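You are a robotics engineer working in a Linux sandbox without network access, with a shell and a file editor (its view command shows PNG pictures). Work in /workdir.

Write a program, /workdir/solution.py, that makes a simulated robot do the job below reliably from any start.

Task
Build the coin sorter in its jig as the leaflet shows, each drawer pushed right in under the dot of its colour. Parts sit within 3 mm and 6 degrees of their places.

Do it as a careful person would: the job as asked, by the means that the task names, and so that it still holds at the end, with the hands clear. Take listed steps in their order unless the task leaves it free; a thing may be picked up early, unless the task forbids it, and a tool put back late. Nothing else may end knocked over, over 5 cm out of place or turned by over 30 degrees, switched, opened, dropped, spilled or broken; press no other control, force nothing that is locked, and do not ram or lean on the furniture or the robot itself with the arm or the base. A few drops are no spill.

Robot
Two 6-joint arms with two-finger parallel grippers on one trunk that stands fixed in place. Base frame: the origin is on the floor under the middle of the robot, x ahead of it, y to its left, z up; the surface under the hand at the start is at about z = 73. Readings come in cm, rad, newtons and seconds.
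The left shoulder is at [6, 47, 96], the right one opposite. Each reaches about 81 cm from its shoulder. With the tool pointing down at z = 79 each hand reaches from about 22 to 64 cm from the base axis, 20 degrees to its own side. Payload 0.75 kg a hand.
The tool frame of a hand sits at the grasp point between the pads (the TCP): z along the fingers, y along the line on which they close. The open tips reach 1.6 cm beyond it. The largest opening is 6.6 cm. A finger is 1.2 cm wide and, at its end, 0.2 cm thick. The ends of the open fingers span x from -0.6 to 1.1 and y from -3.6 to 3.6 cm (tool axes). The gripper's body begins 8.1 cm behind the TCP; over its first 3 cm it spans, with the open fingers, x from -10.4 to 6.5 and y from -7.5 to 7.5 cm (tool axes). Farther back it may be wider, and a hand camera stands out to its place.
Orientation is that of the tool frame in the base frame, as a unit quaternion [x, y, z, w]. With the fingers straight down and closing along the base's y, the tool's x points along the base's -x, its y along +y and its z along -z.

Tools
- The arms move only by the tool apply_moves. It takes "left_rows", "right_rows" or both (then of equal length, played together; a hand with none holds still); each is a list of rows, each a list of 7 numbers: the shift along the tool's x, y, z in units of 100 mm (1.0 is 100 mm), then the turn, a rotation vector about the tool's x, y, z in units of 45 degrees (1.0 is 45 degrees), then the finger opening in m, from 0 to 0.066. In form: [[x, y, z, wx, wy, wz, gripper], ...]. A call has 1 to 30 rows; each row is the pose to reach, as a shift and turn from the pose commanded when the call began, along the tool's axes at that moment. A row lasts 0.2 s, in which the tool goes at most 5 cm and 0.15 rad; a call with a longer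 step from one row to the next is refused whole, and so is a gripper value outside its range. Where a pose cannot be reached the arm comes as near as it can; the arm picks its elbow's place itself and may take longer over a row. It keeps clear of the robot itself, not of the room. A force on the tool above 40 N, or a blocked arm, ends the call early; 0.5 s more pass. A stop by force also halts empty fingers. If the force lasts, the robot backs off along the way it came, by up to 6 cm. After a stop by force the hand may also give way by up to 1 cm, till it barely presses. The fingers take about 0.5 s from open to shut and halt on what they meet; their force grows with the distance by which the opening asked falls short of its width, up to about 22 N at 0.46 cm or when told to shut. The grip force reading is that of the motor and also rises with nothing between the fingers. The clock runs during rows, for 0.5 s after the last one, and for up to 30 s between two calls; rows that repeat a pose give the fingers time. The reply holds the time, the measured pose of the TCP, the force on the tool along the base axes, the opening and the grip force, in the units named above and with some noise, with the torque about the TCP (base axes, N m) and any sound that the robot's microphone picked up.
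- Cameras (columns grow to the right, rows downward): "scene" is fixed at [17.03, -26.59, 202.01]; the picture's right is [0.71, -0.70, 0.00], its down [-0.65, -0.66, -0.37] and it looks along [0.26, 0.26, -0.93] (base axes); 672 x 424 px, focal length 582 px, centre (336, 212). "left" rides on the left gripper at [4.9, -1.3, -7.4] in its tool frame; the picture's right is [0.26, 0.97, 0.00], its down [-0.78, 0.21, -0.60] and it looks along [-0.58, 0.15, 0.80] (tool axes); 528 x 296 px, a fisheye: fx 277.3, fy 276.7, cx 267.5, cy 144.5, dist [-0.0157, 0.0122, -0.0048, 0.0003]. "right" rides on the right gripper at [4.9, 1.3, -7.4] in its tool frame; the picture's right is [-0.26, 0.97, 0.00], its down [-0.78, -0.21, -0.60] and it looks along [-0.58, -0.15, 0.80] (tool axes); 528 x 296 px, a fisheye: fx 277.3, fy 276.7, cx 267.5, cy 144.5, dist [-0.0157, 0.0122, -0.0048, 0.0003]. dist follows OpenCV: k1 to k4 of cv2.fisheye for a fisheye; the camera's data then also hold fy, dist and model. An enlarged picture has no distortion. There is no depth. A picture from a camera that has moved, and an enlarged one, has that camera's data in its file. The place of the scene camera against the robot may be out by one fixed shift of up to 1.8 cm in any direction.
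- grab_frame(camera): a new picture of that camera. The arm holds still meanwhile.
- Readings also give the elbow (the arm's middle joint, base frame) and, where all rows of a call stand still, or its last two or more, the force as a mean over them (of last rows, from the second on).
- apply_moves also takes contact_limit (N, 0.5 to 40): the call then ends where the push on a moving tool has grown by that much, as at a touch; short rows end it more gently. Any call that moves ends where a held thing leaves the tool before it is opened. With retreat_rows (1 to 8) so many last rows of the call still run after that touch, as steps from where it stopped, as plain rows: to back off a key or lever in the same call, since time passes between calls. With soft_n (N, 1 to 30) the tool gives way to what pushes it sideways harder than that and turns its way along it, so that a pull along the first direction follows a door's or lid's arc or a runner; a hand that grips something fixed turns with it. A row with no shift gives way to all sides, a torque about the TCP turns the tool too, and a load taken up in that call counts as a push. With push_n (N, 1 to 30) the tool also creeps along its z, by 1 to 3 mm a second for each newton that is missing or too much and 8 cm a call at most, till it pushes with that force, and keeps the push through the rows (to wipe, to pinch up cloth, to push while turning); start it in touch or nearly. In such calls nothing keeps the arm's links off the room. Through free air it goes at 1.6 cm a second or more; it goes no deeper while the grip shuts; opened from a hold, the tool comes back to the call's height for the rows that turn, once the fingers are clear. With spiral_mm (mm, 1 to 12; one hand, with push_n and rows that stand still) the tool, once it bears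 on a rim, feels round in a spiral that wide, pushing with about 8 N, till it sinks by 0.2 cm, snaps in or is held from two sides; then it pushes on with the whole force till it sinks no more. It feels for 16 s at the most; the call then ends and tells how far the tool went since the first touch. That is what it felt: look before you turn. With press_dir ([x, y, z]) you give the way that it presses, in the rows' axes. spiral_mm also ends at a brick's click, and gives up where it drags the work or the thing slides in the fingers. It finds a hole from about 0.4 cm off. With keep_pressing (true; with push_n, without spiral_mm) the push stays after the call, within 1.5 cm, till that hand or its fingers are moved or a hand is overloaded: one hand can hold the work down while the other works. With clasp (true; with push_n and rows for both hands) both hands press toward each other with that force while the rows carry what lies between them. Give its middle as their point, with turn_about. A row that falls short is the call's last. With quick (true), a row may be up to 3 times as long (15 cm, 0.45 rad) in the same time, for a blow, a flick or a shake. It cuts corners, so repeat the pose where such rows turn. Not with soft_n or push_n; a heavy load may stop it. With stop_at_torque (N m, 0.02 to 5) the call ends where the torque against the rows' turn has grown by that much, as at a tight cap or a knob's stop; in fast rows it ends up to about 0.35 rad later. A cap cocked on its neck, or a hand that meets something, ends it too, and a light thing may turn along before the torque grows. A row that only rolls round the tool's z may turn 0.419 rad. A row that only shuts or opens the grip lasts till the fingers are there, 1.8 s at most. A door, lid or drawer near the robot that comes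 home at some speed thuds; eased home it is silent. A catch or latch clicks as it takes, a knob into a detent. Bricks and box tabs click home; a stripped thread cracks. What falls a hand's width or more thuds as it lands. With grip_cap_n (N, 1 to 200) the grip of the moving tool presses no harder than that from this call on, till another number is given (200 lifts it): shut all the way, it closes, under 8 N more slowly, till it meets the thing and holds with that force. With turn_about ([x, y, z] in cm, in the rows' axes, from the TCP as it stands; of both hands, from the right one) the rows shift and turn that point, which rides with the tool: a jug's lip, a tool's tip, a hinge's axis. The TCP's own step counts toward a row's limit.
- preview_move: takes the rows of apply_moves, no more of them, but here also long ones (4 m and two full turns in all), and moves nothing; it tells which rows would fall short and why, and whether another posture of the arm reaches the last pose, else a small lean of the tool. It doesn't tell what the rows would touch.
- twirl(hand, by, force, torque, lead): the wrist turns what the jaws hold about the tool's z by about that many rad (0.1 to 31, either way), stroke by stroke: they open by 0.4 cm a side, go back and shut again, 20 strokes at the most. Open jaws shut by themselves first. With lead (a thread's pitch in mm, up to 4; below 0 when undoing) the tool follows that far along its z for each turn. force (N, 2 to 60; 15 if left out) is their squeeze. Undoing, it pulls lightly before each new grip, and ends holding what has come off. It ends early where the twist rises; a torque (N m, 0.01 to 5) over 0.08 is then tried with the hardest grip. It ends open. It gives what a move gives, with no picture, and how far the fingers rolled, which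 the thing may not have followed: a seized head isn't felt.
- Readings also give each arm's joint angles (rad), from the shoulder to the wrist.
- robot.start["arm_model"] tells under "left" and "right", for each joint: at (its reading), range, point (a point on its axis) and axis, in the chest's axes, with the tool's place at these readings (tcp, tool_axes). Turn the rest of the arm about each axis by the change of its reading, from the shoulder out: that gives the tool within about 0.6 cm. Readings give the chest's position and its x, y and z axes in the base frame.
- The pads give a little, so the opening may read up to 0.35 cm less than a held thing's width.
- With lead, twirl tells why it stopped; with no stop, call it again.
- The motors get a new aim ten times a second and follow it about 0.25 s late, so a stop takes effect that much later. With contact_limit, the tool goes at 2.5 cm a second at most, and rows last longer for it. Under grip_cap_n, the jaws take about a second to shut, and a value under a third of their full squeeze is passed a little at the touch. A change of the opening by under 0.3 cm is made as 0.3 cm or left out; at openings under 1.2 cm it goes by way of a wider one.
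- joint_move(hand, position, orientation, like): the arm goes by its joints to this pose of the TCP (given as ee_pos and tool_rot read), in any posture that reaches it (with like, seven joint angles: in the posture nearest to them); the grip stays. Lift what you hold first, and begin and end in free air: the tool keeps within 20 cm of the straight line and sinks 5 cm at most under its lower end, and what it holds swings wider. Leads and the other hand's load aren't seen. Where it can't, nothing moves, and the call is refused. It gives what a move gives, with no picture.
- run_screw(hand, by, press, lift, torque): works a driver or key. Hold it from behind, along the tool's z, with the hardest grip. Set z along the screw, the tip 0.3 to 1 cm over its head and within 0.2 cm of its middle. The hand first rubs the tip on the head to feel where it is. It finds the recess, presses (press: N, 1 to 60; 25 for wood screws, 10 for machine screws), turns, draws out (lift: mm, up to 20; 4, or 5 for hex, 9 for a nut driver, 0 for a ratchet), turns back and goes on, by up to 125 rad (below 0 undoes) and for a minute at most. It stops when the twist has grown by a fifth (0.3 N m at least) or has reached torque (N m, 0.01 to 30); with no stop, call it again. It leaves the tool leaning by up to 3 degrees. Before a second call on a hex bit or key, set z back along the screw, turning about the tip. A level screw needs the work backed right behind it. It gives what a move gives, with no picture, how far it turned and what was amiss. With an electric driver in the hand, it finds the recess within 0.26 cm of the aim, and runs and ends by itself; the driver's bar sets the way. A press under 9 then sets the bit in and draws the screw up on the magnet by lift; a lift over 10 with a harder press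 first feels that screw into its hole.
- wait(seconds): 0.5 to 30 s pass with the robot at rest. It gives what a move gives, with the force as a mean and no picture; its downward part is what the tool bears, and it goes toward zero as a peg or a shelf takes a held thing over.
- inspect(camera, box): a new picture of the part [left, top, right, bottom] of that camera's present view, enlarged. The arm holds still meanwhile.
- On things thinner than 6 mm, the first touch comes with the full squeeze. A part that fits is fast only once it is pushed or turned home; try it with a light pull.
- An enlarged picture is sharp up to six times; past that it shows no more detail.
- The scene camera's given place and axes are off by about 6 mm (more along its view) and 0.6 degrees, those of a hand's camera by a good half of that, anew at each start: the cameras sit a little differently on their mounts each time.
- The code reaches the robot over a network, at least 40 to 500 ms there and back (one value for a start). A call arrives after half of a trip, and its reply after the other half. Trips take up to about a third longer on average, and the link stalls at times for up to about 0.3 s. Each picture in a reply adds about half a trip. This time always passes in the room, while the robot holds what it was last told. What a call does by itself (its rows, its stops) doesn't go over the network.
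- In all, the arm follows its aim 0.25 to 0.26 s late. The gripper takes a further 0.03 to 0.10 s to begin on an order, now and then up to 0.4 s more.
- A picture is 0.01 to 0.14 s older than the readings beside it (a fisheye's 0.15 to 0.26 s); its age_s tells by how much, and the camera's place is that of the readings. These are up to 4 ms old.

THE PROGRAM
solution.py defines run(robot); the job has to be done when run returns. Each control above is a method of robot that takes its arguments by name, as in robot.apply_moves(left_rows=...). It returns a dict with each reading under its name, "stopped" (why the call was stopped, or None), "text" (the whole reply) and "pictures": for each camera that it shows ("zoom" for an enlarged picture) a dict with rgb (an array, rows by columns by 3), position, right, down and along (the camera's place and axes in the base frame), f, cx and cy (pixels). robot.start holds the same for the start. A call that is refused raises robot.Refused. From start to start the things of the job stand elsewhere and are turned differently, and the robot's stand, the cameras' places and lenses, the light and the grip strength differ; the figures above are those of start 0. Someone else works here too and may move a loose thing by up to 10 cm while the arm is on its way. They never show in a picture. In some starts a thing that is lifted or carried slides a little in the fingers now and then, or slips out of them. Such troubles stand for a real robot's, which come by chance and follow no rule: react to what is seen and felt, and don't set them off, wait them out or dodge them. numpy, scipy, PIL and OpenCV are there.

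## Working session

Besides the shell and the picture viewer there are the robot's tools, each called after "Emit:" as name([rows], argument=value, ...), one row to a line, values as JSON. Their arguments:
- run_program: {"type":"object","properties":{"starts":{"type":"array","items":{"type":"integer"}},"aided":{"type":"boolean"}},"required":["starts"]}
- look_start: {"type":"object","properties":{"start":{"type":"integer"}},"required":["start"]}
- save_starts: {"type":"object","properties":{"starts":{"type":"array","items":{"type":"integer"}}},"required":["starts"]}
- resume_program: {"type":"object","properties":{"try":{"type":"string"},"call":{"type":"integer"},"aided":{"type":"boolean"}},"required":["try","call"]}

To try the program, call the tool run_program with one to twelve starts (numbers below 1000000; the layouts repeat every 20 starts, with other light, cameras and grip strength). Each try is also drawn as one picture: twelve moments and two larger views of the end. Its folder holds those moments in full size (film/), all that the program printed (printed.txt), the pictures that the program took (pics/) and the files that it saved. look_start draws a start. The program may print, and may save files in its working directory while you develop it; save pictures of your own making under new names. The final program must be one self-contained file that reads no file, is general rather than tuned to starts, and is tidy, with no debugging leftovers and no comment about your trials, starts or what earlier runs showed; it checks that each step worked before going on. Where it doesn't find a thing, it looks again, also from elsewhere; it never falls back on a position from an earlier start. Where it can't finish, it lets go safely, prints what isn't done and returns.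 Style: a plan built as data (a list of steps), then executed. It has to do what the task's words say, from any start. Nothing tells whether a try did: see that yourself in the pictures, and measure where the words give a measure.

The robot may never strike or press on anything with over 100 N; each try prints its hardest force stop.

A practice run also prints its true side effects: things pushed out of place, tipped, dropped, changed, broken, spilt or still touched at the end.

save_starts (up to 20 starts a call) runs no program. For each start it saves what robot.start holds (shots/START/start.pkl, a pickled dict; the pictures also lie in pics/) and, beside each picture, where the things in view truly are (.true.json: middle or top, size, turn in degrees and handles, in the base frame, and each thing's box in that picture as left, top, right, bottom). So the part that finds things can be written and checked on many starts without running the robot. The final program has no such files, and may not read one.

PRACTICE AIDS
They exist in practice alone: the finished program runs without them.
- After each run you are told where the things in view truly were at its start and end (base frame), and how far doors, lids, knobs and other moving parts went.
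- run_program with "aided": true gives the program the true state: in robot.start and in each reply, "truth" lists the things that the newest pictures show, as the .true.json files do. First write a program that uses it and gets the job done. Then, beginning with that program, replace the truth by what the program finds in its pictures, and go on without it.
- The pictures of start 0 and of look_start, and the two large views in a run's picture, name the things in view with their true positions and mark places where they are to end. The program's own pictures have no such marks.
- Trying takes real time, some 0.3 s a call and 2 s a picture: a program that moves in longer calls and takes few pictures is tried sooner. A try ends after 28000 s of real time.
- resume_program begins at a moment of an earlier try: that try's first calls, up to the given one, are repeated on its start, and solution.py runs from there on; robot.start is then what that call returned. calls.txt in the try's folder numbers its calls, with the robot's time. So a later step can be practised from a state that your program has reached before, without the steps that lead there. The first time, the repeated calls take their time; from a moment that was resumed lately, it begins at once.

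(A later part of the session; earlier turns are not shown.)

```bash
cd /workdir/dev; cat p3_arm.py p4_world.py
```

```text
# ---------------------------------------------------------------- arms

WIDEST = 6.6


class Trouble(Exception):
    """A step did not go as planned."""


def pose_in(reply, side):
    T = np.eye(4)
    T[:3, :3] = Rotation.from_quat(reply[side + "_tool_rot"]).as_matrix()
    T[:3, 3] = reply[side + "_ee_pos"]
    return T


def camera_pose(picture):
    T = np.eye(4)
    T[:3, :3] = Rotation.from_matrix(np.array([picture[k] for k in ("right", "down", "along")]).T).as_matrix()
    T[:3, 3] = picture["position"]
    return T


class Chain:
    """The six joints of an arm, in the base frame."""
    USED = [0, 1, 3, 4, 5, 6]
    HAND, STRETCH = 20.0, 60.1  # wrist to grasp point; shoulder to wrist with a straight arm

    def __init__(self, start, side):
        model = start["arm_model"][side]
        chest = camera_pose(dict(zip(("right", "down", "along"), start["chest axes"]), position=start["chest position"]))
        self.zero, self.limits = (np.array(model[k])[self.USED] for k in ("at", "range"))
        self.points = carry(chest, np.array(model["point"])[self.USED])
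        self.axes = unit(np.array(model["axis"])[self.USED]) @ chest[:3, :3].T
        self.tool = chest @ camera_pose(dict(zip(("right", "down", "along"), model["tool_axes"]), position=model["tcp"]))
        self.shoulder = self.points[1]

    def forward(self, joints):
        """The tool's pose, and its rates per joint."""
        turns = Rotation.from_rotvec(self.axes * (joints - self.zero)[:, None]).as_matrix()
        R, shift, axes, points = np.eye(3), np.zeros(3), [], []
        for turn, point, axis in zip(turns, self.points, self.axes):
            axes.append(R @ axis)
            points.append(R @ point + shift)
            R = R @ turn
            shift = points[-1] - R @ point
        T = np.eye(4)
        T[:3, :3], T[:3, 3] = R @ self.tool[:3, :3], R @ self.tool[:3, 3] + shift
        return T, np.hstack([np.cross(axes, T[:3, 3] - np.array(points)), axes]).T

    def stretch(self, T):
        return norm(T[:3, 3] - self.HAND * T[:3, 2] - self.shoulder)

    def posture(self, goal):
        """The joints for a pose with the elbow up and the hand bent down; None where there are none."""
        wrist = goal[:3, 3] - self.HAND * goal[:3, 2] - self.shoulder
        ahead = np.cross(self.axes[1], Z)
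        waist = self.zero[0] + self.axes[0, 2] * math.atan2(np.cross(ahead, wrist)[2], ahead @ wrist)
        joints = np.array([waist, 0.5, 1.3, 0, 1.2, 0])
        T, rates = self.forward(joints)
        joints[5] = turn_of(goal @ inv(T)) @ rates[3:, 5]
        joints = self.solve(goal, joints)
        if joints is None:
            return None
        if joints[4] < 0:
            joints[3:] = joints[3] + math.pi, -joints[4], joints[5] + math.pi
        return (joints + math.pi) % (2 * math.pi) - math.pi

    def solve(self, goal, joints):
        """The joints for a pose, from joints near them; None where there are none."""
        if self.stretch(goal) > self.STRETCH - 0.15:
            return None
        for _ in range(40):
            T, rates = self.forward(joints)
            step = np.linalg.solve(rates.T @ rates + 1e-5 * np.eye(6), rates.T @ gap(goal, T))
            joints = joints + step * min(1, 0.3 / (abs(step).max() + 1e-9))
            if abs(step).max() < 1e-3:
                return joints
        return None

    def margin(self, joints):
        return min((joints - self.limits[:, 0]).min(), (self.limits[:, 1] - joints).min())


class Arm:
    """One arm. Its poses are those of the true tool in the mat's frame."""
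    # How far the command has to lead each joint before it turns backward or forward (rad); the sag adds per cm of reach.
    LEAD = np.array([[-.0025, .007, -.005, -.002, -.002, -.002], [.0025, .007, .005, .002, .002, .002]])
    SAG = np.array([[0, -.00066, 0, 0, 0, 0], [0, 0, 0, 0, 0, 0]])
    STIFFNESS = np.array([280, 185, 215, 70, 130, 60]) * 100.0  # N cm per rad

    def __init__(self, robot, side):
        self.robot, self.side = robot, side
        self.chain = Chain(robot.start, side)
        self.base = np.eye(4)           # the base in the mat's frame
        self.offsets = np.zeros(6)      # what the joints truly are beyond their readings
        self.residue = np.zeros(6)      # the nudge that these two left unexplained at the last look
        self.doubt = np.diag(np.array([2, 2, 1.2, .01, .01, .04] + [.01, .01, .015, .035, .035, .035]) ** 2)
        self.mount = np.eye(4)          # the correction of the camera's place on the hand
        self.calibrated = False
        self.gains, self.looks = np.ones(3), 0
        self.held, self.hold, self.held_width = None, None, 0.0
        self.opening = min(robot.start[side + "_width"], WIDEST)
        self.note(robot.start)
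        self.lead, self.load = self.band.mean(0), np.zeros(6)
        self.lens = inv(self.read) @ camera_pose(robot.start["pictures"][side])

    def note(self, reply):
        self.read = pose_in(reply, self.side)
        self.width, self.force = reply[self.side + "_width"], np.array(reply[self.side + "_wrist_force"])
        joints = np.array(reply[self.side + "_joint angles"])[Chain.USED]
        finer = self.chain.solve(self.read, joints)
        self.joints = joints if finer is None or abs(finer - joints).max() > 0.02 else finer
        self.band = self.LEAD + self.SAG * norm((self.read[:3, 3] - self.chain.shoulder)[:2])

    def tool_at(self, joints):
        return nudged(self.base @ self.chain.forward(joints + self.offsets)[0], self.residue)

    @property
    def tool(self):
        return self.tool_at(self.joints)

    @property
    def shoulder(self):
        return carry(self.base, self.chain.shoulder)

    def learn(self, tool):
        """Takes in that the tool was seen at this pose."""
        self.residue, self.looks = np.zeros(6), self.looks + 1
        rates = np.kron(np.eye(2), self.base[:3, :3]) @ self.chain.forward(self.joints + self.offsets)[1]
        swing = np.cross(np.eye(3), self.tool[:3, 3] - self.base[:3, 3]).T
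        rates = np.hstack([np.block([[np.eye(3), swing], [np.zeros((3, 3)), np.eye(3)]]), rates])
        noise = inv(stiffness_of(0.12, 0.35))
        gain = self.doubt @ rates.T @ inv(rates @ self.doubt @ rates.T + noise)
        step = gain @ gap(tool, self.tool)
        self.doubt = self.doubt - gain @ rates @ self.doubt + 1e-7 * np.eye(12)
        self.base, self.offsets = nudged(self.base, step[:6]), self.offsets + step[6:]
        self.residue = gap(tool, self.tool)

    def joints_for(self, tool, near=None):
        """The readings at which the tool has this pose; None where it is out of reach."""
        T = inv(self.base) @ nudged(tool, -self.residue)
        joints = self.chain.posture(T) if near is None else self.chain.solve(T, near + self.offsets)
        return joints - self.offsets if joints is not None and self.chain.margin(joints - self.offsets) > 0 else None

    def spare(self, tool):
        """How much reach is left at this pose (cm); below 0 where the arm can't take it."""
        spare = Chain.STRETCH - self.chain.stretch(inv(self.base) @ tool)
        joints = self.joints_for(tool)
        return min(spare, -0.1 if joints is None else 40 * self.chain.margin(joints))

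    def route(self, stops):
        """Joint angles along a way by the joints through the stops; None where one is out of reach."""
        way = [self.joints]
        for stop in stops:
            start, end = way[-1], self.joints_for(stop)
            if end is None:
                return None
            step = gap(self.tool_at(end), self.tool_at(start))
            count = math.ceil(max(norm(step[:3]) / 2.5, norm(step[3:]) / 0.1, abs(end - start).max() / 0.15, 1))
            way += [start + (end - start) * k / count for k in range(1, count + 1)] + [end]
        return way[1:-1]

    def move(self, goal, pace=3.0, push=None, rows=1):
        """Goes straight to the goal: through free air, or leaning on what it meets with the force push."""
        start, way = self.tool, [self.joints]
        step = gap(goal, start)
        count = math.ceil(max(norm(step[:3]) / pace, norm(step[3:]) / 0.05, rows))
        for k in range(1, count + 1):
            way.append(self.joints_for(nudged(start, step * k / count), way[-1]))
            if way[-1] is None:
                raise Trouble(f"the {self.side} arm can't reach that far")
        self.follow(way[1:], push)

    def follow(self, way, push=None):
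        """Moves through the joint angles, with the lead that friction and the push call for."""
        load = np.zeros(6)
        if push is not None:
            load = self.chain.forward(way[-1])[1][:3].T @ self.base[:3, :3].T @ push / self.STIFFNESS
        start, lead, aims = self.joints, np.clip(self.lead, *self.band), []
        before = start + self.load
        for k, joints in enumerate(way, 1):
            aim = joints + self.load + (load - self.load) * k / len(way)
            turning = np.clip((aim - before) / 0.001, -1, 1)
            lead = lead + abs(turning) * (np.where(turning > 0, self.band[1], self.band[0]) - lead)
            aims.append(aim + lead)
            before = aim
        self.play(aims, 1)
        self.lead, self.load = self.lead + self.load - load, load
        if not load.any():
            followed = (self.joints - start) * np.sign(turning) > 0.004
            self.lead = np.clip(np.where(followed, np.where(turning > 0, self.band[1], self.band[0]), self.lead), *self.band)
        if push is None and self.force[2] > 8:
            raise Trouble(f"the {self.side} hand came down on something")

    def play(self, aims, rest, **options):
        """Sends joint aims as rows, in as few calls as they fit in."""
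        last = self.chain.forward(self.joints + self.lead + self.load)[0]
        poses = [last]
        for aim in aims:
            step = gap(self.chain.forward(aim)[0], poses[-1])
            count = math.ceil(max(norm(step[:3]) / 4.5, norm(step[3:]) / 0.14, 1e-6))
            poses += [nudged(poses[-1], step * k / count) for k in range(1, count + 1)]
        poses = poses[1:] + poses[-1:] * rest
        while poses:
            steps = [inv(last) @ T for T in poses[:30]]
            rows = [[*map(float, T[:3, 3] / 10), *map(float, turn_of(T) / (45 * DEG)), round(self.opening / 100, 4)]
                    for T in steps]
            reply = self.robot.apply_moves(**{self.side + "_rows": rows}, **options)
            last, poses = poses[len(rows) - 1], [] if reply["stopped"] else poses[30:]
        self.note(reply)
        self.lead = aims[-1] - self.joints - self.load
        if reply["stopped"]:
            self.lead, self.load = self.band.mean(0), np.zeros(6)
        if self.held and self.width < self.held_width / 2:
            part, self.held = self.held, None
            part.T = None
            raise Trouble(f"the {part.name} slipped out of the fingers")
        if reply["stopped"]:
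            raise Trouble(f"the {self.side} arm was stopped: {reply['stopped']}")

    def grip(self, opening, force=200):
        self.opening = opening
        self.play([self.joints + self.lead + self.load], 5, grip_cap_n=force)

    def settle(self, goal, point=(0, 0, 0), within=0.1, tries=5):
        """Moves till the given point of the tool is at its goal; height counts less."""
        for _ in range(tries):
            miss = carry(goal, point) - carry(self.tool, point)
            if norm(miss * (1, 1, 0.3)) < within and norm(gap(goal, self.tool)[3:]) < 0.5 * DEG:
                return
            self.move(goal, pace=1.5)


# ---------------------------------------------------------------- what the robot knows

FINGERS = {side: Shape(*finger_solids(side)) for side in (1, -1)}
PALM = Shape(plate(rect(-10.4, 6.5, -7.5, 7.5), 2, -11.1, -8.1, BLACK), plate(rect(-4, 4, -4, 4), 2, -24, -11.1, BLACK))
WALL, RACK, CHUTE = Shape(*wall_solids()), Shape(*rack_solids()), Shape(*chute_solids())
DOWN = pose(turn=(0, math.pi, 0))
HALF_TURN = pose(turn=Z * math.pi)
TIPS = Z * 1.5


def hand(position, pitch=0.0, yaw=0.0):
    """A tool pose that leans from straight down toward +x by pitch, and is then turned by yaw (degrees)."""
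    return pose(position, Z * yaw * DEG) @ pose(turn=-Y * pitch * DEG) @ DOWN


def raised(T, by):
    return pose(Z * by) @ T


def backed(tool, by, part=None):
    """The tool drawn back along its fingers; given a part's pose, along the faces that they close on."""
    way = tool[:3, 2]
    if part is not None:
        normal = part[:3, abs(tool[:3, 1] @ part[:3, :3]).argmax()]
        way = unit(way - normal * (normal @ way))
    return pose(-by * way) @ tool


def find_mat(view, centre, span, step):
    """Where the view shows the mat with the plinth on it: how well they fit there, and their pose."""
    green = flat(lattice(np.linspace(-15, 15, 11), np.linspace(-31, 31, 21)), 2, 0)
    green = green[(abs(carry(inv(JIG_ON_MAT), green)[:, :2]) > (6, 11)).any(1)]
    blue = carry(JIG_ON_MAT, flat(lattice(np.linspace(-5.2, 4, 6), np.linspace(-10.2, 10.2, 11)), 2, DECK))
    return best_places(lambda places: view.cover(view.like(MAT), green, places)
                       + view.cover(view.like(BLUE), blue, places), centre, span, step)[0]


class Grasp:
    """A tool pose on a part, the opening and the distance to come from, the part's width and the squeeze it bears."""

    def __init__(self, tool, opening, away, size, force=200):
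        self.tool, self.opening, self.away, self.size, self.force = tool, opening, away, size, force
        self.twist = np.eye(4)

    def at(self, T, back=0.0):
        return backed(T @ self.tool, back, T)

    def hover(self, T):
        return raised(self.at(T, self.away + 1), 1)


def pinch(place, pitch, yaw, skew):
    """A grasp on one wall of a drawer, which turns by skew as the fingers shut."""
    grasp = Grasp(hand((*place, 3.3), pitch, yaw + skew), 2.0 + abs(skew) / 20, 5, 0.3, 11)
    grasp.twist = pose((*place, 0), Z * skew * DEG) @ inv(pose((*place, 0)))
    return grasp


# For each kind of part: the grasps to build with, and spare ones that only serve to move it to a better place.
WALL_GRASPS = [Grasp(turn @ hand((-2.4, 0, 5.6), 57), 2.4, 5, 0.5) for turn in (np.eye(4), HALF_TURN)], []
CHUTE_GRASPS = [Grasp(hand((0, 5, 5.8), 60, -90) @ pose(TIPS, X * skew * DEG) @ pose(-TIPS), WIDEST, 9, 4.0, 25)
                for skew in (0, 5, -5, 7, -7, 9, -9, 12, -12, -13.5)], []
DRAWER_GRASPS = ([Grasp(hand((-2.6, 0, 2.3), pitch), WIDEST, 5, 5.1, 11) for pitch in (45, 50, 55, 40, 35, 25)],
                 [pinch(place, pitch, yaw, skew) for skew in (0, 12, -12, 24, -24, 36, -36)
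                  for place, yaws, pitches in (((0, -2.4), (0, 180), (35, 20, 48, 0)),
                                               ((0, 2.4), (0, 180), (35, 20, 48, 0)),
                                               ((3.85, 0), (90, -90), (20, 0)))
                  for yaw in yaws for pitch in pitches])


class Part(Body):
    """A loose piece of the kit. Its pose is None while its place is not known; its seat is set once it is built in."""

    def __init__(self, name, shape, colours, rests, grasps):
        super().__init__(name, shape, None)
        self.colours, self.rests, (self.grasps, self.spare_grasps) = colours, rests, grasps
        self.seat, self.racked = None, False


class World:
    """The things on the mat as last seen, and the looks that keep them up to date."""

    def __init__(self, robot):
        self.robot = robot
        self.arms = [Arm(robot, side) for side in ("left", "right")]
        self.mat = Body("mat", Shape(*mat_solids()), np.eye(4))
        self.plinth = Body("plinth", Shape(*plinth_solids()), JIG_ON_MAT)
        self.fixtures = [self.mat, self.plinth, Body("jig", Shape(*jig_solids()), JIG_ON_MAT)]
        self.chute = Part("chute", CHUTE, (CARD, RAMP), [np.eye(4)], CHUTE_GRASPS)
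        self.walls = [Part("wall", WALL, (CARD, FLUTE), [np.eye(4)], WALL_GRASPS) for _ in SLOTS]
        self.drawers = {colour: Part(name + " drawer", Shape(*drawer_solids(colour)), (colour,), [np.eye(4)],
                                     DRAWER_GRASPS)
                        for colour, name in ((RED, "red"), (YELLOW, "yellow"), (WHITE, "white"))}
        self.parts = [self.chute, *self.drawers.values(), *self.walls]

    def holder(self, part):
        return next((arm for arm in self.arms if arm.held is part), None)

    def fingers(self, arm, tool):
        return [Body("finger", shape, tool @ pose(Y * side * arm.width / 2)) for side, shape in FINGERS.items()]

    def bodies(self):
        """All whose place is known, with what the hands carry brought up to date."""
        for arm in self.arms:
            if arm.held:
                arm.held.T = arm.tool @ arm.hold
        return self.fixtures + [part for part in self.parts if part.T is not None]

    def ride(self, view, looker):
        """The bodies in a view, with the looker's fingers and load placed by the view's camera."""
        bodies, view.hands = self.bodies(), []
        for arm in self.arms:
            tool = view.T @ inv(view.on_hand) if arm is looker else arm.tool
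            view.hands += self.fingers(arm, tool)
            if arm.held:
                arm.held.T = tool @ arm.hold
        return bodies

    def picture(self, arm, target, radius):
        """An undistorted view of the ball round the target."""
        way = carry(inv(arm.tool @ arm.lens), target)
        lens = self.robot.start["pictures"][arm.side]
        height, width = lens["rgb"].shape[:2]
        u, v = (lens["cx"], lens["cy"]) + lens["f"] * math.atan2(math.hypot(*way[:2]), way[2]) * unit(way[:2])
        half = min(lens["f"] * math.atan2(radius, norm(way)), width / 2 - 2)
        u, v = np.clip(u, half, width - 1 - half), np.clip(v, 8, height - 9)
        box = [u - half, v - min(v, height - 1 - v, half), u + half, v + min(v, height - 1 - v, half)]
        picture = self.robot.inspect(camera=arm.side, box=[int(k) for k in box])["pictures"]["zoom"]
        on_hand = arm.mount @ inv(arm.read) @ camera_pose(picture)
        view = View(picture, arm.tool @ on_hand, arm.gains)
        view.on_hand = on_hand
        view.balance(self.ride(view, arm))
        return view

    def register(self, arm, view, doubt, unsure=()):
        """Fits the view's camera to the things at rest, and learns from it where the hand truly is."""
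        landmarks = [body for body in self.bodies() if body not in unsure and not self.holder(body)]
        reaches = [reach for reach in (30, 14, 7, 4) if reach < max(40 * doubt, 10)]
        view.fit = fit_camera(view, lambda: self.ride(view, arm), landmarks, doubt, 3 * doubt, reaches)
        return view

    def look(self, arm, target, radius, unsure=()):
        view = self.picture(arm, target, radius)
        prior = view.T
        for doubt in (0.4, 1.0):
            view.T = prior
            if self.register(arm, view, doubt, unsure).fit.share > 0.55 and view.fit.count > 80:
                arm.learn(view.T @ inv(view.on_hand))
                break
            print("POOR LOOK", view.fit, view.fit.grid)  #D
        else:
            view.T = prior
        view.balance(self.ride(view, arm))
        arm.gains = view.gains
        return view

    def locate(self, picture):
        """Places the robot against the mat by a picture of the scene camera."""
        level = pose(-Z * (TABLE + BOARD))
        view = View(picture, level @ camera_pose(picture), np.ones(3))
        view.balance()
        fit, T = find_mat(view, (55, 0, 0), (30, 45, 80 * DEG), (3, 3, 10 * DEG))
        for arm in self.arms:
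            arm.base = inv(T) @ level
        return fit

    def overview(self, arm):
        """A wide view of the mat that doesn't count on the hand being just where it is thought to be; None if it fails."""
        view = self.picture(arm, (-2, arm.tool[1, 3], 0), 34)
        if not arm.looks:
            view.balance()
            T = find_mat(view, (0, 0, 0), (9, 9, 12 * DEG), (1.5, 1.5, 4 * DEG))[1]
            view.T, arm.base = inv(T) @ view.T, inv(T) @ arm.base
            view.balance(self.ride(view, arm))
        self.register(arm, view, 1.5, [part for part in self.parts if part.seat is None])
        print("overview", arm.side, view.fit, view.fit.grid, view.gains, view.f)  #D
        if view.fit.share < 0.5 or view.fit.grid.share < 0.7:
            return None
        arm.learn(view.T @ inv(view.on_hand))
        view.balance(self.ride(view, arm))
        arm.gains = view.gains
        return view

    def backdrops(self, part, views):
        """What each view should show without the part."""
        return [view.render([body for body in self.bodies() if body is not part]) for view in views]

    def measure(self, part, views, shift, turn, reaches=(14, 7, 4), backdrops=None):
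        """Fits a part to the views, from where it is thought to be."""
        fit = fit_body(views, backdrops or self.backdrops(part, views), [part], stiffness_of(shift, turn), reaches)
        if self.holder(part):
            self.holder(part).hold = inv(self.holder(part).tool) @ part.T
        return fit

    def weigh(self, part, views, backdrops, reaches):
        """Fits a resting part; tells how much of the views it then explains, 0 if they don't show it there."""
        fit = self.measure(part, views, (0.5, 0.5, 0.03), (0.3, 0.3, 6), reaches, backdrops)
        gained = []
        for view, backdrop in zip(views, backdrops):
            _, material, number = view.render([part], backdrop)
            gained.append((view.agreement(material) - view.agreement(backdrop[1]))[number == 0])
        gained = np.concatenate(gained)
        print("   ", part.name, fit, int(gained.sum()), round(gained.sum() / max(1, len(gained)), 2), P(part.T))  #D
        return gained.sum() * fit.share if fit.share > 0.4 and gained.sum() > 0.2 * len(gained) else 0

    def guesses(self, part, views, backdrops):
        """The likeliest poses of a part, by its colours where nothing known explains them."""
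        gains = [1.5 * np.max([view.like(colour) for colour in part.colours], 0) - view.agreement(backdrop[1]) - 0.5
                 for view, backdrop in zip(views, backdrops)]
        gains = [(gain + cv2.dilate(gain, np.ones((5, 5), np.uint8))) / 2 for gain in gains]
        cloud = np.random.default_rng(0).permutation(part.shape.cloud)[:150]

        def total(points, places):
            return sum(view.cover(gain, points, places, backdrop[0])
                       for view, gain, backdrop in zip(views, gains, backdrops))

        def score(points, places):
            scores = total(points[:8], places)
            worth = scores > 0.2
            if worth.any():
                scores[worth] = total(points, places[worth])
            return scores

        found = [(fit, T @ rest) for rest in part.rests for fit, T in best_places(
            lambda places: score(carry(rest, cloud), places), (-3, 0, 0), (19, 36, math.pi), (0.8, 0.8, 15 * DEG), 5)]
        found.sort(key=lambda guess: -guess[0])
        return [T for fit, T in found[:4] if fit > max(0.2, 0.7 * found[0][0])]

    def find(self, part, views):
        """Searches the views for a part. Its pose stays None if they don't show it."""
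        backdrops = self.backdrops(part, views)
        best, most = None, 0
        guesses = self.guesses(part, views, backdrops)
        for part.T in guesses + [T @ HALF_TURN for T in guesses[:1]]:
            weight = self.weigh(part, views, backdrops, (7, 4))
            if weight > most:
                best, most = part.T, weight
        part.T = best

    def calibrate(self, arm):
        """Learns from the wide open fingers in its picture how the camera sits on the hand."""
        arm.grip(WIDEST)
        view = self.picture(arm, carry(arm.tool, (0, 0, 0)), 7)
        fingers, view.hands = self.fingers(arm, arm.tool), []
        before = fingers[0].T
        fit = fit_body([view], [view.render(self.bodies())], fingers, stiffness_of(0.4, 0.03), (30, 20, 10, 5))
        if fit.share > 0.5 and norm(gap(fingers[0].T, before)[:3]) < 1.5:
            true = fingers[0].T @ inv(before) @ arm.tool
            arm.mount, arm.calibrated = inv(true) @ arm.tool @ arm.mount, True
            arm.learn(true)
        print("calibrate", arm.side, fit, arm.mount[:3, 3]); show(self, view, "fingers", fingers)  #D

    def cloud(self, arm, width, laden=True):
        """Points on a hand and its load, in the tool's frame."""
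        points = [PALM.cloud[::4]] + [shape.cloud[::2] + Y * side * width / 2 for side, shape in FINGERS.items()]
        return np.vstack(points + ([carry(arm.hold, arm.held.shape.cloud[::2])] if arm.held and laden else []))

    def room(self, arm, tools, width=None, ignore=()):
        """For each tool pose, the distance from the hand and its load to other things (6 at most)."""
        own = self.cloud(arm, arm.width if width is None else width, arm.held not in ignore)
        points = np.array([carry(tool, own) for tool in tools])
        things = [carry(body.T, body.shape.cloud) for body in self.bodies()[1:]
                  if not self.holder(body) and body not in ignore]
        things += [carry(other.tool, self.cloud(other, other.width)) for other in self.arms
                   if other is not arm and other not in ignore]
        apart = cKDTree(np.vstack(things)).query(points, distance_upper_bound=6)[0]
        behind = 18 + 0.4 * points[..., 2] - points[..., 0]  # the leaflet leans back from the board's far edge
        return np.min([apart, points[..., 2], behind], (0, 2)).clip(max=6)
```

```bash
cd /workdir/dev; cat p1_shapes.py p2_vision.py; cat dbg.py
```

```text
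# ---------------------------------------------------------------- materials

OTHER, MAT, BLUE, DARKBLUE, SLOT, CARD, FLUTE, WOOD, GREY, RED, YELLOW, WHITE, RAMP, BLACK, SHADE = range(15)
MAT_RGB = (75, 100, 92)
# Ranges of warmth, greenness and log brightness, once the mat has been brought to MAT_RGB.
LOOKS = {
    OTHER: ((-.03, .05), (-.03, .04), (0, 1.5)),
    MAT: ((-.10, -.03), (.10, .19), (-.9, .4)),
    BLUE: ((-.42, -.2), (-.17, -.04), (-.1, 1)),
    DARKBLUE: ((-.5, -.13), (-.2, 0), (-1.6, -.45)),
    SLOT: ((-.5, .25), (-.25, .1), (-4, -.6)),
    CARD: ((.1, .25), (-.02, .07), (-1.3, .8)),
    FLUTE: ((.05, .25), (-.02, .08), (-1.6, .9)),
    WOOD: ((.07, .25), (-.02, .07), (-.5, 1.2)),
    GREY: ((-.04, .03), (-.04, .03), (-1.2, .8)),
    RED: ((.25, .8), (-.8, -.2), (-2, .6)),
    YELLOW: ((.29, .6), (.03, .25), (-1.2, .8)),
    WHITE: ((-.02, .06), (-.03, .04), (-.6, 1.2)),
    RAMP: ((-.03, .05), (-.03, .03), (.2, 1.3)),
    BLACK: ((-.08, .08), (-.06, .06), (-3, -.75)),
    SHADE: ((.03, .3), (-.05, .08), (-3, 0)),
}
FAMILY = np.arange(len(LOOKS))
FAMILY[[FLUTE, WOOD, SHADE]] = CARD
FAMILY[[WHITE, RAMP, GREY]] = OTHER


# ---------------------------------------------------------------- solids, as lists of (corners, material)

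def flat(outline, axis, level):
    return np.insert(np.asarray(outline, float), axis, level, axis=1)


def normal_of(corners):
    return unit(np.cross(corners, np.roll(corners, -1, 0)).sum(0))


def facing(corners, direction):
    return corners if normal_of(corners) @ direction > 0 else corners[::-1]


def loft(rings, face, rim=None):
    if normal_of(rings[0]) @ (rings[-1].mean(0) - rings[0].mean(0)) < 0:
        rings = [ring[::-1] for ring in rings]
    sides = [(np.array([a[k - 1], a[k], b[k], b[k - 1]]), face if rim is None else rim)
             for a, b in zip(rings, rings[1:]) for k in range(len(a))]
    return [(rings[0][::-1], face), (rings[-1], face)] + sides


def plate(outline, axis, low, high, face, rim=None):
    return loft([flat(outline, axis, low), flat(outline, axis, high)], face, rim)


def decal(outline, axis, level, side, material):
    return [(facing(flat(outline, axis, level + 0.003 * side), side * np.eye(3)[axis]), material)]


def rect(a0, a1, b0, b1):
    return [(a0, b0), (a1, b0), (a1, b1), (a0, b1)]


def block(x0, x1, y0, y1, height, material):
    return plate(rect(x0, x1, y0, y1), 2, 0, height, material)


def circle(a, b, radius, count=16):
    return [(a + radius * math.cos(t), b + radius * math.sin(t)) for t in np.arange(count) * 2 * math.pi / count]


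def rounded(a, b, radius):
    return [(sa * (a - radius) + radius * math.cos(t), sb * (b - radius) + radius * math.sin(t))
            for k, (sa, sb) in enumerate(((1, 1), (-1, 1), (-1, -1), (1, -1)))
            for t in (k + np.arange(4) / 3) * math.pi / 2]


# ---------------------------------------------------------------- the kit (x: to the rail, y: to the high end)

SLOTS = (8.7, 2.9, -2.9, -8.7)
DOTS = {WHITE: (5.8, 0.62), YELLOW: (0.0, 0.71), RED: (-5.8, 0.83)}  # place along the chute, radius
DECK, RAIL, TAB, NOTCH_FLOOR, NOTCH_DEPTH = 1.8, 4.37, 1.1, 6.5, 1.2
TABLE, BOARD = 73.0, 2.0  # the table's height, the board's thickness
JIG_ON_MAT = pose((-1, 0, 0))
GRID = np.array([(x - .02, y, 0, 0, 1, 0) for x in range(-15, 16, 2) for y in np.arange(-30.8, 31, .4)
                 if abs(y % 2 - 1) > .3]
                + [(x, y - .03, 0, 1, 0, 0) for y in range(-31, 32, 2) for x in np.arange(-14.8, 15, .4)
                   if abs(x % 2 - 1) > .3])


def mat_solids():
    return [[(flat(rect(-16, 16, -32, 32), 2, 0), MAT)]]


def plinth_solids():
    outline = rounded(5.5, 10.5, 0.6)
    return ([plate(outline, 2, 0, 0.65, SHADE), plate(outline, 2, 0.65, DECK, BLUE, DARKBLUE),
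             plate(rect(RAIL, 5.08, -9.5, 9.5), 2, DECK, 3.0, WOOD)]
            + [decal(rect(-2.53, 2.53, y - 0.28, y + 0.28), 2, DECK, 1, SLOT) for y in SLOTS])


def jig_solids():
    return ([block(5.55 * s, 6.13 * s, -6.3, 6.3, 1.0, GREY) for s in (1, -1)]
            + [block(-3.27, 3.27, 10.57 * s, 11.15 * s, 1.0, GREY) for s in (1, -1)])


def rack_solids():
    return [block(-2.5, 2.5, 0.285 * s, 0.86 * s, 1.4, GREY) for s in (1, -1)]


def wall_solids():
    half = [(2.3, 0), (2.5, 0.4), (2.5, TAB), (4.3, TAB), (4.3, 7.9), (2.25, 7.9), (2.05, 7.5), (2.05, NOTCH_FLOOR)]
    return [plate(half + [(-x, z) for x, z in half[::-1]], 1, -0.25, 0.25, CARD, FLUTE)]


def chute_top(y):
    return 3.8 + max(y + 4.08, 0) * 0.4


def chute_solids():
    side = [(10.3, 0)] + [(y, chute_top(y)) for y in (10.3, -4.08, -10.3)] + [(-10.3, 0)]
    for y in SLOTS[::-1]:
        notch = [(0.47, 0), (0.29, 0.4), (0.29, NOTCH_DEPTH)]
        side += [(y - a, z) for a, z in notch] + [(y + a, z) for a, z in notch[::-1]]
    solids = [plate(side, 0, x, x + 0.5, CARD, FLUTE) for x in (-2.0, 1.5)]
    solids.append(plate(rect(-1.5, 1.5, 1.4, 3.8), 1, -10.3, -9.8, CARD, FLUTE))
    solids.append(plate(rect(-1.5, 1.5, 1.6, 8.57), 1, 9.8, 10.3, CARD, FLUTE))
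    for ends in ((10.0, 7.19), (4.58, 1.54), (-1.31, -4.16)):
        ramp = [(y, chute_top(y) - 0.855) for y in ends] + [(y, chute_top(y) - 1.055) for y in ends[::-1]]
        solids.append(plate(ramp, 0, -1.5, 1.5, RAMP))
    return solids + [decal(circle(y, 2.17, radius), 0, x, s, colour) for colour, (y, radius) in DOTS.items()
                     for x, s in ((-2.0, -1), (-1.5, 1), (1.5, -1), (2.0, 1))]


def drawer_solids(colour):
    knob = [flat(circle(0, 2.0, radius, 10), 0, -4 - out) for radius, out in ((0.5, 0), (0.71, 0.95), (0.57, 1.3))]
    return ([plate(rect(-4, 4, -2.55, 2.55), 2, 0, 0.3, colour, SHADE), loft(knob, WOOD)]
            + [plate(rect(-4, 3.7, 0.3, 3.6), 1, y, y + 0.3, colour, FLUTE) for y in (-2.55, 2.25)]
            + [plate(rect(-2.25, 2.25, 0.3, 3.6), 0, x, x + 0.3, colour, FLUTE) for x in (-4, 3.7)])


def finger_solids(side):
    sections = ((1.48, -0.1, 0.9, 0, 0.17), (-4, -2.14, 1.92, 0.55, 2.6), (-8, -2.7, 2, 1, 2.6))
    blade = [flat(rect(x0, x1, side * y0, side * y1), 2, z) for z, x0, x1, y0, y1 in sections]
    return [loft(blade, BLACK), plate(circle(1.92, -5.11, 0.85, 12), 1, side * 0.78, side * 2.6, BLACK)]

# ---------------------------------------------------------------- pictures

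def spots_on(corners, step):
    """Evenly spread points inside a flat face."""
    along = unit(corners[1] - corners[0])
    axes = np.array([along, np.cross(normal_of(corners), along)])
    outline = np.float32((corners - corners[0]) @ axes.T)
    low, size = outline.min(0), np.ptp(outline, axis=0)
    counts = np.maximum(1, (size / step).round().astype(int))
    lattice = low + (np.indices(counts).reshape(2, -1).T + 0.5) / counts * size
    inside = [cv2.pointPolygonTest(outline, tuple(map(float, point)), False) > 0 for point in lattice]
    return corners[0] + lattice[inside] @ axes


class Shape:
    """A rigid thing as flat faces, with points along its edges and the faces that meet there."""

    def __init__(self, *solids):
        self.faces, self.material, points, tangents, sides = [], [], [], [], []
        for solid in solids:
            first = len(self.faces)
            owner = {}
            for corners, material in solid:
                for a, b in zip(corners, np.roll(corners, -1, 0)):
                    owner[tuple(a.round(4)), tuple(b.round(4))] = len(self.faces)
                self.faces.append(corners)
                self.material.append(material)
            for face, corners in enumerate(self.faces[first:], first):
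                for a, b in zip(corners, np.roll(corners, -1, 0)):
                    count = math.ceil(norm(b - a) / 0.16)
                    points.append(a + np.outer((np.arange(count) + 0.5) / count, b - a))
                    tangents += [unit(b - a)] * count
                    sides += [(face, owner.get((tuple(b.round(4)), tuple(a.round(4))), -1))] * count
        self.points, self.tangents, self.sides = np.vstack(points), np.array(tangents), np.array(sides)
        self.normals = np.array([normal_of(corners) for corners in self.faces])
        self.anchors = np.array([corners[0] for corners in self.faces])
        self.corners = np.vstack(self.faces)
        self.starts = np.cumsum([0] + [len(corners) for corners in self.faces])
        spots = [spots_on(corners, 0.45) for corners in self.faces]
        self.spots, self.spot_face = np.vstack(spots), np.repeat(range(len(spots)), [len(s) for s in spots])
        cloud = np.vstack([self.points, self.spots])
        self.cloud = cloud[np.unique((cloud / 0.3).round(), axis=0, return_index=True)[1]]

    def turned_to(self, eye):
        return ((eye - self.anchors) * self.normals).sum(1) > 1e-3


class Body:
    """A shape at a pose in the mat's frame."""

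    def __init__(self, name, shape, T):
        self.name, self.shape, self.T = name, shape, T


def in_front(corners, near=0.4):
    kept = []
    for a, b in zip(corners, np.roll(corners, -1, 0)):
        if a[2] >= near:
            kept.append(a)
        if (a[2] >= near) != (b[2] >= near):
            kept.append(a + (b - a) * (near - a[2]) / (b[2] - a[2]))
    return np.array(kept)


def sample(image, uv):
    uv = (uv - 0.5).astype(np.float32)
    return cv2.remap(image, uv[..., 0], uv[..., 1], cv2.INTER_LINEAR, borderMode=cv2.BORDER_REPLICATE)


class View:
    """An undistorted picture and its camera's pose in the mat's frame."""

    def __init__(self, picture, T, gains):
        self.rgb = np.asarray(picture["rgb"], np.float32)
        self.f, self.centre = picture["f"], np.array([picture["cx"], picture["cy"]])
        self.size = np.array(self.rgb.shape[1::-1])
        self.T, self.hands = T, []
        self.set_gains(gains)

    def set_gains(self, gains):
        self.gains = gains
        self.even = cv2.GaussianBlur(self.rgb * np.float32(gains), (0, 0), 0.7)
        r, g, b = cv2.split(cv2.GaussianBlur(self.even, (0, 0), 0.8))
        total = r + g + b + 3
        self.traits = ((r - b) / total, (2 * g - r - b) / total, np.log(total / sum(MAT_RGB)))
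        self.likes = {}

    def like(self, material):
        """For each pixel, how much it looks like the material, from 0 to 1."""
        if material not in self.likes:
            far = sum((np.maximum(np.maximum(low - trait, trait - high), 0) / soft) ** 2
                      for trait, (low, high), soft in zip(self.traits, LOOKS[material], (0.025, 0.025, 0.15)))
            self.likes[material] = np.exp(-0.5 * far)
        return self.likes[material]

    def agreement(self, material):
        """For each pixel, how much it looks like what the map of materials has there."""
        result = np.zeros(material.shape, np.float32)
        for kind in np.flatnonzero(np.bincount(material.ravel())):
            result[material == kind] = self.like(kind)[material == kind]
        return result

    def balance(self, bodies=None):
        """Sets the colour gains so that the mat has its usual colour; with no bodies, the greenest part is the mat."""
        warmth, greenness, _ = self.traits
        if bodies is None:
            greenness = cv2.medianBlur(greenness * (warmth < 0.12), 5)
            mat = greenness >= np.percentile(greenness, 96)
        else:
            mat = (self.render(bodies)[1] == MAT) & (greenness > 0.07) & (abs(warmth + 0.06) < 0.07)
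        if mat.sum() > 1500:
            colour = np.median(self.rgb[mat], 0)
            lit = np.percentile(self.rgb[mat].sum(1), 70) / colour.sum()
            self.set_gains(np.array(MAT_RGB) / (colour * lit))

    def project(self, points):
        local = carry(inv(self.T), points)
        depth = np.maximum(local[..., 2], 1e-3)
        return local[..., :2] / depth[..., None] * self.f + self.centre, depth

    def inside(self, uv, margin):
        return ((uv > margin) & (uv < self.size - margin)).all(-1)

    def cover(self, image, points, places, nearness=None):
        """For each place (x, y, yaw), the mean of the image over the points put there; hidden ones count 0."""
        ground = (places[:, :1] + 1j * places[:, 1:2]) + np.exp(1j * places[:, 2:]) * (points[:, 0] + 1j * points[:, 1])
        uv, depth = self.project(np.dstack(np.broadcast_arrays(ground.real, ground.imag, points[:, 2])))
        seen = self.inside(uv, 1)
        if nearness is not None:
            seen &= sample(nearness, uv) * (depth - 0.6) < 1
        return (sample(image, uv) * seen).mean(1)

    def render(self, bodies, under=None):
        """Nearness (1 / depth), material and body number of what each pixel should show.

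        The bodies are drawn with the hands, or into the maps of an earlier rendering."""
        number = np.full(self.size[::-1], -1, np.int8)
        if under is None:
            under, bodies = (np.zeros(number.shape, np.float32), np.zeros(number.shape, np.uint8)), bodies + self.hands
        nearness, material = under[0].copy(), under[1].copy()
        xs, ys = (np.float32((np.arange(n) + 0.5 - c) / self.f) for n, c in zip(self.size, self.centre))
        for index, body in enumerate(bodies):
            shape, M = body.shape, inv(self.T) @ body.T
            corners, normals = carry(M, shape.corners), shape.normals @ M[:3, :3].T
            for face in np.flatnonzero(shape.turned_to(inv(M)[:3, 3])):
                ring = corners[shape.starts[face]:shape.starts[face + 1]]
                a, b, c = np.float32(normals[face] / (normals[face] @ ring[0]))
                if ring[:, 2].min() < 0.4:
                    ring = in_front(ring)
                    if len(ring) < 3:
                        continue
                uv = ring[:, :2] / ring[:, 2:] * self.f + self.centre - 0.5
                x0, y0 = np.maximum(uv.min(0), 0).astype(int)
                x1, y1 = np.minimum(uv.max(0) + 2, self.size).astype(int)
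                if x1 <= x0 or y1 <= y0:
                    continue
                mask = np.zeros((y1 - y0, x1 - x0), np.uint8)
                cv2.fillPoly(mask, [((uv - (x0, y0)) * 8).round().astype(np.int32)], 1, shift=3)
                here = np.minimum(a * xs[x0:x1] + b * ys[y0:y1, None] + c, 1 / ring[:, 2].min())
                mask = (mask > 0) & (here > nearness[y0:y1, x0:x1])
                nearness[y0:y1, x0:x1][mask] = here[mask]
                material[y0:y1, x0:x1][mask] = shape.material[face]
                number[y0:y1, x0:x1][mask] = index
        return nearness, material, number

    def across(self, points, tangents):
        """Pixels of the points, and the unit vectors across their edges."""
        uv, depth = self.project(points)
        along = unit(self.project(points + 0.01 * tangents)[0] - uv)
        return uv, along[:, ::-1] * (1, -1), depth

    def edges(self, bodies, index, maps):
        """The visible points of a body's edges that part two unlike materials."""
        nearness, material, number = maps
        shape, T = bodies[index].shape, bodies[index].T
        front = np.append(shape.turned_to(carry(inv(T), self.T[:3, 3])), False)
        own, twin = shape.sides.T
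        picked = np.flatnonzero(front[own] & (~front[twin] | (own < twin)))
        points, tangents = carry(T, shape.points[picked]), shape.tangents[picked] @ T[:3, :3].T
        uv, normal, depth = self.across(points, tangents)
        ok = self.inside(uv, 6) & (depth > 1)
        picked, points, uv, normal, depth = picked[ok], points[ok], uv[ok], normal[ok], depth[ok]
        (iu, iv), (ou, ov), (cu, cv) = ((uv + k * normal).astype(int).T for k in (2.5, -2.5, -1))
        inner, outer = material[iv, iu], material[ov, ou]
        ok = (number[iv, iu] == index) & (FAMILY[inner] != FAMILY[outer])
        ok &= nearness[cv, cu] * (depth - 0.1 - 6 * depth / self.f) < 1
        cell = (uv // 5).astype(int) @ (1, 1000) + 10 ** 6 * own[picked]
        keep = np.flatnonzero(ok)[np.unique(cell[ok], return_index=True)[1]]
        return Marks(self, points[keep], uv[keep], normal[keep], inner[keep], outer[keep], picked[keep])

    def grid(self, maps):
        """The points of the mat's grid lines that are in plain sight."""
        clear = cv2.erode(np.uint8((maps[1] == MAT) & (self.like(MAT) > 0.3)), np.ones((9, 9), np.uint8))
        uv, normal, depth = self.across(GRID[:, :3], GRID[:, 3:])
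        ok = np.flatnonzero(self.inside(uv, 8) & (depth > 1) & (depth < self.f / 9))
        ok = ok[clear[uv[ok, 1].astype(int), uv[ok, 0].astype(int)] > 0]
        ok = ok[np.unique((uv[ok] // 9).astype(int) @ (1, 1000), return_index=True)[1]]
        return Marks(self, GRID[ok, :3], uv[ok], normal[ok], None, None, ok)


class Marks:
    """Points of the model in one view, and how well the picture fits each at offsets across it."""

    def __init__(self, view, points, uv, normal, inner, outer, index):
        self.view, self.points, self.uv, self.normal = view, points, uv, normal
        self.inner, self.outer, self.index = inner, outer, index

    def profile(self, image, reach, which=slice(None)):
        uv, normal = self.uv[which], self.normal[which]
        line = uv[:, None] + np.arange(-reach, reach + 1)[:, None] * normal[:, None]
        along = normal[:, None, ::-1] * (1, -1)
        return np.mean([sample(image, line + k * along) for k in (-2, 0, 2)], 0)

    def search(self, reach):
        """Sets fit (per point and offset) and offset (the same, refined below a pixel)."""
        steps = np.arange(-reach, reach + 1)
        self.fit = np.zeros((len(self.uv), len(steps)))
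        self.offset = self.fit + steps
        if not len(self.uv):
            return self
        colour = self.profile(self.view.even, reach + 4)
        at = lambda a, k: a[:, 4 + k:a.shape[1] - 4 + k]
        if self.inner is None:
            light = np.log(colour.sum(2) + 10)
            low, peak, high = (at(light, k) - (at(light, k - 3) + at(light, k + 3)) / 2 for k in (-1, 0, 1))
            ridge = at(light, 0) - np.maximum(at(light, -4), at(light, 4))
            self.fit = 0.7 * np.clip(ridge / 0.04, 0, 1) ** 2
        else:
            for materials, sign in ((self.inner, 1), (self.outer, -1)):
                for material in np.unique(materials):
                    which = materials == material
                    like = self.profile(self.view.like(material), reach + 4, which)
                    step = at(like, 3) + at(like, 4) - at(like, -3) - at(like, -4)
                    self.fit[which] += sign * step / 4
            self.fit = np.clip(self.fit * 1.2, 0, 1) ** 2
            contrast = unit(at(colour, 3) - at(colour, -3))
            low, peak, high = (((at(colour, k + 1) - at(colour, k - 1)) * contrast).sum(2) for k in (-1, 0, 1))
            self.fit *= np.clip(peak / 6, 0, 1)
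        self.fit *= (peak >= low) & (peak > high)
        self.offset += np.clip(0.5 * (low - high) / np.minimum(low - 2 * peak + high, -1e-6), -0.5, 0.5)
        return self

    def shifts(self, T):
        """How far each point moves across its edge when T carries it, and the rates per nudge of T."""
        view = self.view
        points = carry(T, self.points)
        uv, depth = view.project(points)
        slope = np.c_[self.normal * view.f, -((uv - view.centre) * self.normal).sum(1)] / depth[:, None]
        slope = slope @ view.T[:3, :3].T
        return ((uv - self.uv) * self.normal).sum(1), slope, points

    def support(self, T=np.eye(4), within=1.5):
        """The number of points that the picture confirms."""
        near = abs(self.offset - self.shifts(T)[0][:, None]) < within
        return int(((self.fit * near).max(1, initial=0) > 0.15).sum())


def settle(marks, T, prior, stiffness, reach):
    """The pose, near prior, at which the marks (taken at pose T) best meet their edges."""
    back, spread, information = inv(T), reach / 2, stiffness
    while True:
        information, pull = stiffness.copy(), stiffness @ gap(prior, T)
        for m in marks:
            shift, slope, points = m.shifts(T @ back)
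            miss = m.offset - shift[:, None]
            weight = m.fit * np.exp(-0.5 * (miss / spread) ** 2)
            total = weight.sum(1)
            miss = (weight * miss).sum(1) / (total + 1e-9)
            weight = np.minimum(total, 1) / max(1.0, spread / 3) ** 2
            rates = np.c_[slope, np.cross(points - T[:3, 3], slope)]
            information += rates.T @ (rates * weight[:, None])
            pull += rates.T @ (weight * miss)
        T = nudged(T, np.linalg.solve(information, pull))
        if spread <= max(0.8, reach / 12):
            return T, information
        spread *= 0.8


def stiffness_of(shift, turn, axes=np.eye(3)):
    """The weight of a guess that is good to so many cm and degrees along the given axes."""
    both = np.kron(np.eye(2), axes)
    return both @ np.diag(1 / np.r_[np.ones(3) * shift, np.ones(3) * turn * DEG] ** 2) @ both.T


class Fit:
    """A fitted pose: how many edge points confirm it, what share that is, and how sure it is."""

    def __init__(self, marks, moved, information):
        self.count = sum(m.support(moved) for m in marks)
        self.share = self.count / max(1, sum(len(m.uv) for m in marks))
        self.information = information
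        self.doubt = np.sqrt(np.diag(inv(information)))

    def __repr__(self):
        return f"{self.count} points, {self.share:.0%}"


def fit_camera(view, bodies, landmarks, shift, turn, reaches):
    """Moves the view's camera till the landmarks and the grid lie where the picture shows them.

    bodies() gives all that is in sight, with what rides on the camera placed anew."""
    prior = view.T
    for reach in reaches:
        scene = bodies()
        maps = view.render(scene)
        marks = [view.edges(scene, k, maps).search(reach) for k, body in enumerate(scene) if body in landmarks]
        lines = [view.grid(maps).search(reach)] if reach <= 8 else []
        stiffness = stiffness_of(shift, turn)
        T, information = settle(marks + lines, view.T, view.T @ inv(prior) @ view.T, stiffness, reach)
        fit = Fit(marks, T @ inv(view.T), information)
        fit.grid = Fit(lines, T @ inv(view.T), information)
        view.T = view.T @ inv(T) @ view.T
    return fit


def fit_body(views, backdrops, parts, stiffness, reaches):
    """Moves the parts as one, about the first, till the views show them where they are."""
    prior = parts[0].T
    for reach in reaches:
        marks = []
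        for view, backdrop in zip(views, backdrops):
            maps = view.render(parts, backdrop)
            marks += [view.edges(parts, k, maps).search(reach) for k in range(len(parts))]
        T, information = settle(marks, parts[0].T, prior, stiffness, reach)
        moved = T @ inv(parts[0].T)
        for part in parts:
            part.T = moved @ part.T
    return Fit(marks, moved, information)


def lattice(*axes):
    return np.stack(np.meshgrid(*axes, indexing="ij"), -1).reshape(-1, len(axes))


def best_places(score, centre, span, step, count=1):
    """The few best places (x, y, yaw) within span of the centre, each as (score, pose)."""
    step = np.array(step)
    places = centre + lattice(*(np.arange(-a, a + b / 2, b) for a, b in zip(span, step)))
    scores = np.concatenate([score(some) for some in np.array_split(places, len(places) // 2000 + 1)])
    around, found = lattice(*[np.arange(-2, 3)] * 3) * step, []
    for _ in range(count):
        place = places[scores.argmax()]
        apart = np.c_[places[:, :2] - place[:2], np.angle(np.exp(1j * (places[:, 2] - place[2])))]
        scores[(abs(apart) < 2.5 * step).all(1)] = -np.inf
        for scale in (0.5, 0.25, 0.1):
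            near = place + scale * around
            place = near[score(near).argmax()]
        found.append((score(place[None])[0], pose((*place[:2], 0), Z * place[2])))
    return sorted(found, key=lambda pair: -pair[0])


# ======== DEV ========
import pickle, time, traceback, builtins, os
np.set_printoptions(suppress=True, linewidth=200, precision=2, legacy='1.25')
LOG, OUT, SPY = [], [], []
def print(*a):
    line = ' '.join(str(x) for x in a)
    OUT.append(f"{SPY[0].n if SPY else 0:3d} {line}")
    if os.environ.get('REPLAY'): builtins.print(OUT[-1])
    elif line.startswith(('Not done', 'The coin', '!!', 'Traceback')) or any(line.startswith(s[0]+':') for s in PLAN): builtins.print(OUT[-1][:900 if line.startswith('Trace') else 170])
def P(T): return f"{T[:3,3]} {turn_of(T)/DEG}"
def G(g): return f"{g[:3]} {g[3:]/DEG}"
def overlay(view, bodies, reach=3):
    im = np.clip(view.rgb*np.float32(view.gains)*1.25, 0, 255).astype(np.uint8); maps = view.render(bodies)
    ms = [view.edges(bodies, k, maps).search(reach) for k, b in enumerate(bodies)]
    for m in ms:
        ok = ((m.fit*(abs(m.offset) < 1.5)).max(1, initial=0) > .15)
        for (u, v), o in zip(m.uv, ok): cv2.circle(im, (int((u-.5)*8), int((v-.5)*8)), 7, (0, 255, 0) if o else (255, 0, 255), -1, cv2.LINE_AA, 3)
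    return im
COUNT = [0]
def show(w, view, tag, extra=()):
    COUNT[0] += 1
    im = overlay(view, w.bodies()+list(extra))
    cv2.putText(im, f"{COUNT[0]} {tag}", (4, 16), 0, .55, (255, 255, 0), 1)
    cv2.imwrite(f"v{COUNT[0]:03d}.jpg", im[..., ::-1], [cv2.IMWRITE_JPEG_QUALITY, 90])
    OUT[-1] += f" [v{COUNT[0]}]"
class Spy:
    def __init__(s, robot): s.r = robot; s.start = robot.start; s.Refused = robot.Refused; s.n = 0; SPY.append(s)
    def __getattr__(s, name):
        def call(**kw):
            o = getattr(s.r, name)(**kw); s.n += 1
            LOG.append((name, kw, dict(o, pictures=o.get('pictures') if name in ('inspect', 'grab_frame') else {})))
            if o.get('stopped') or any(k in o['text'] for k in ('reach', 'sound', 'click', 'thud', 'short')):
                print('!!', name, o.get('stopped'), '|', ' / '.join(l for l in o['text'].split('\n') if not l.startswith(('left_', 'right_', 'chest', 'time')))[:400])
            for side in ('left', 'right'):
                rows = kw.get(side + '_rows')
                if rows and rows[-1][6] == 0 and o[side + '_gripper_force'] < 4: print('!! DIP', side, o[side + '_gripper_force'], o[side + '_width'])
            return o
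        return call
_run = run
def run(robot):
    spy = Spy(robot)
    try: (experiment if 'experiment' in globals() else _run)(spy)
    except Exception: print(traceback.format_exc()[:11]+traceback.format_exc()[-800:])
    if not os.environ.get('REPLAY'):
        open('debug.txt', 'w').write('\n'.join(OUT)+'\n')
        pickle.dump((robot.start, LOG), open('log.pkl', 'wb'))
```

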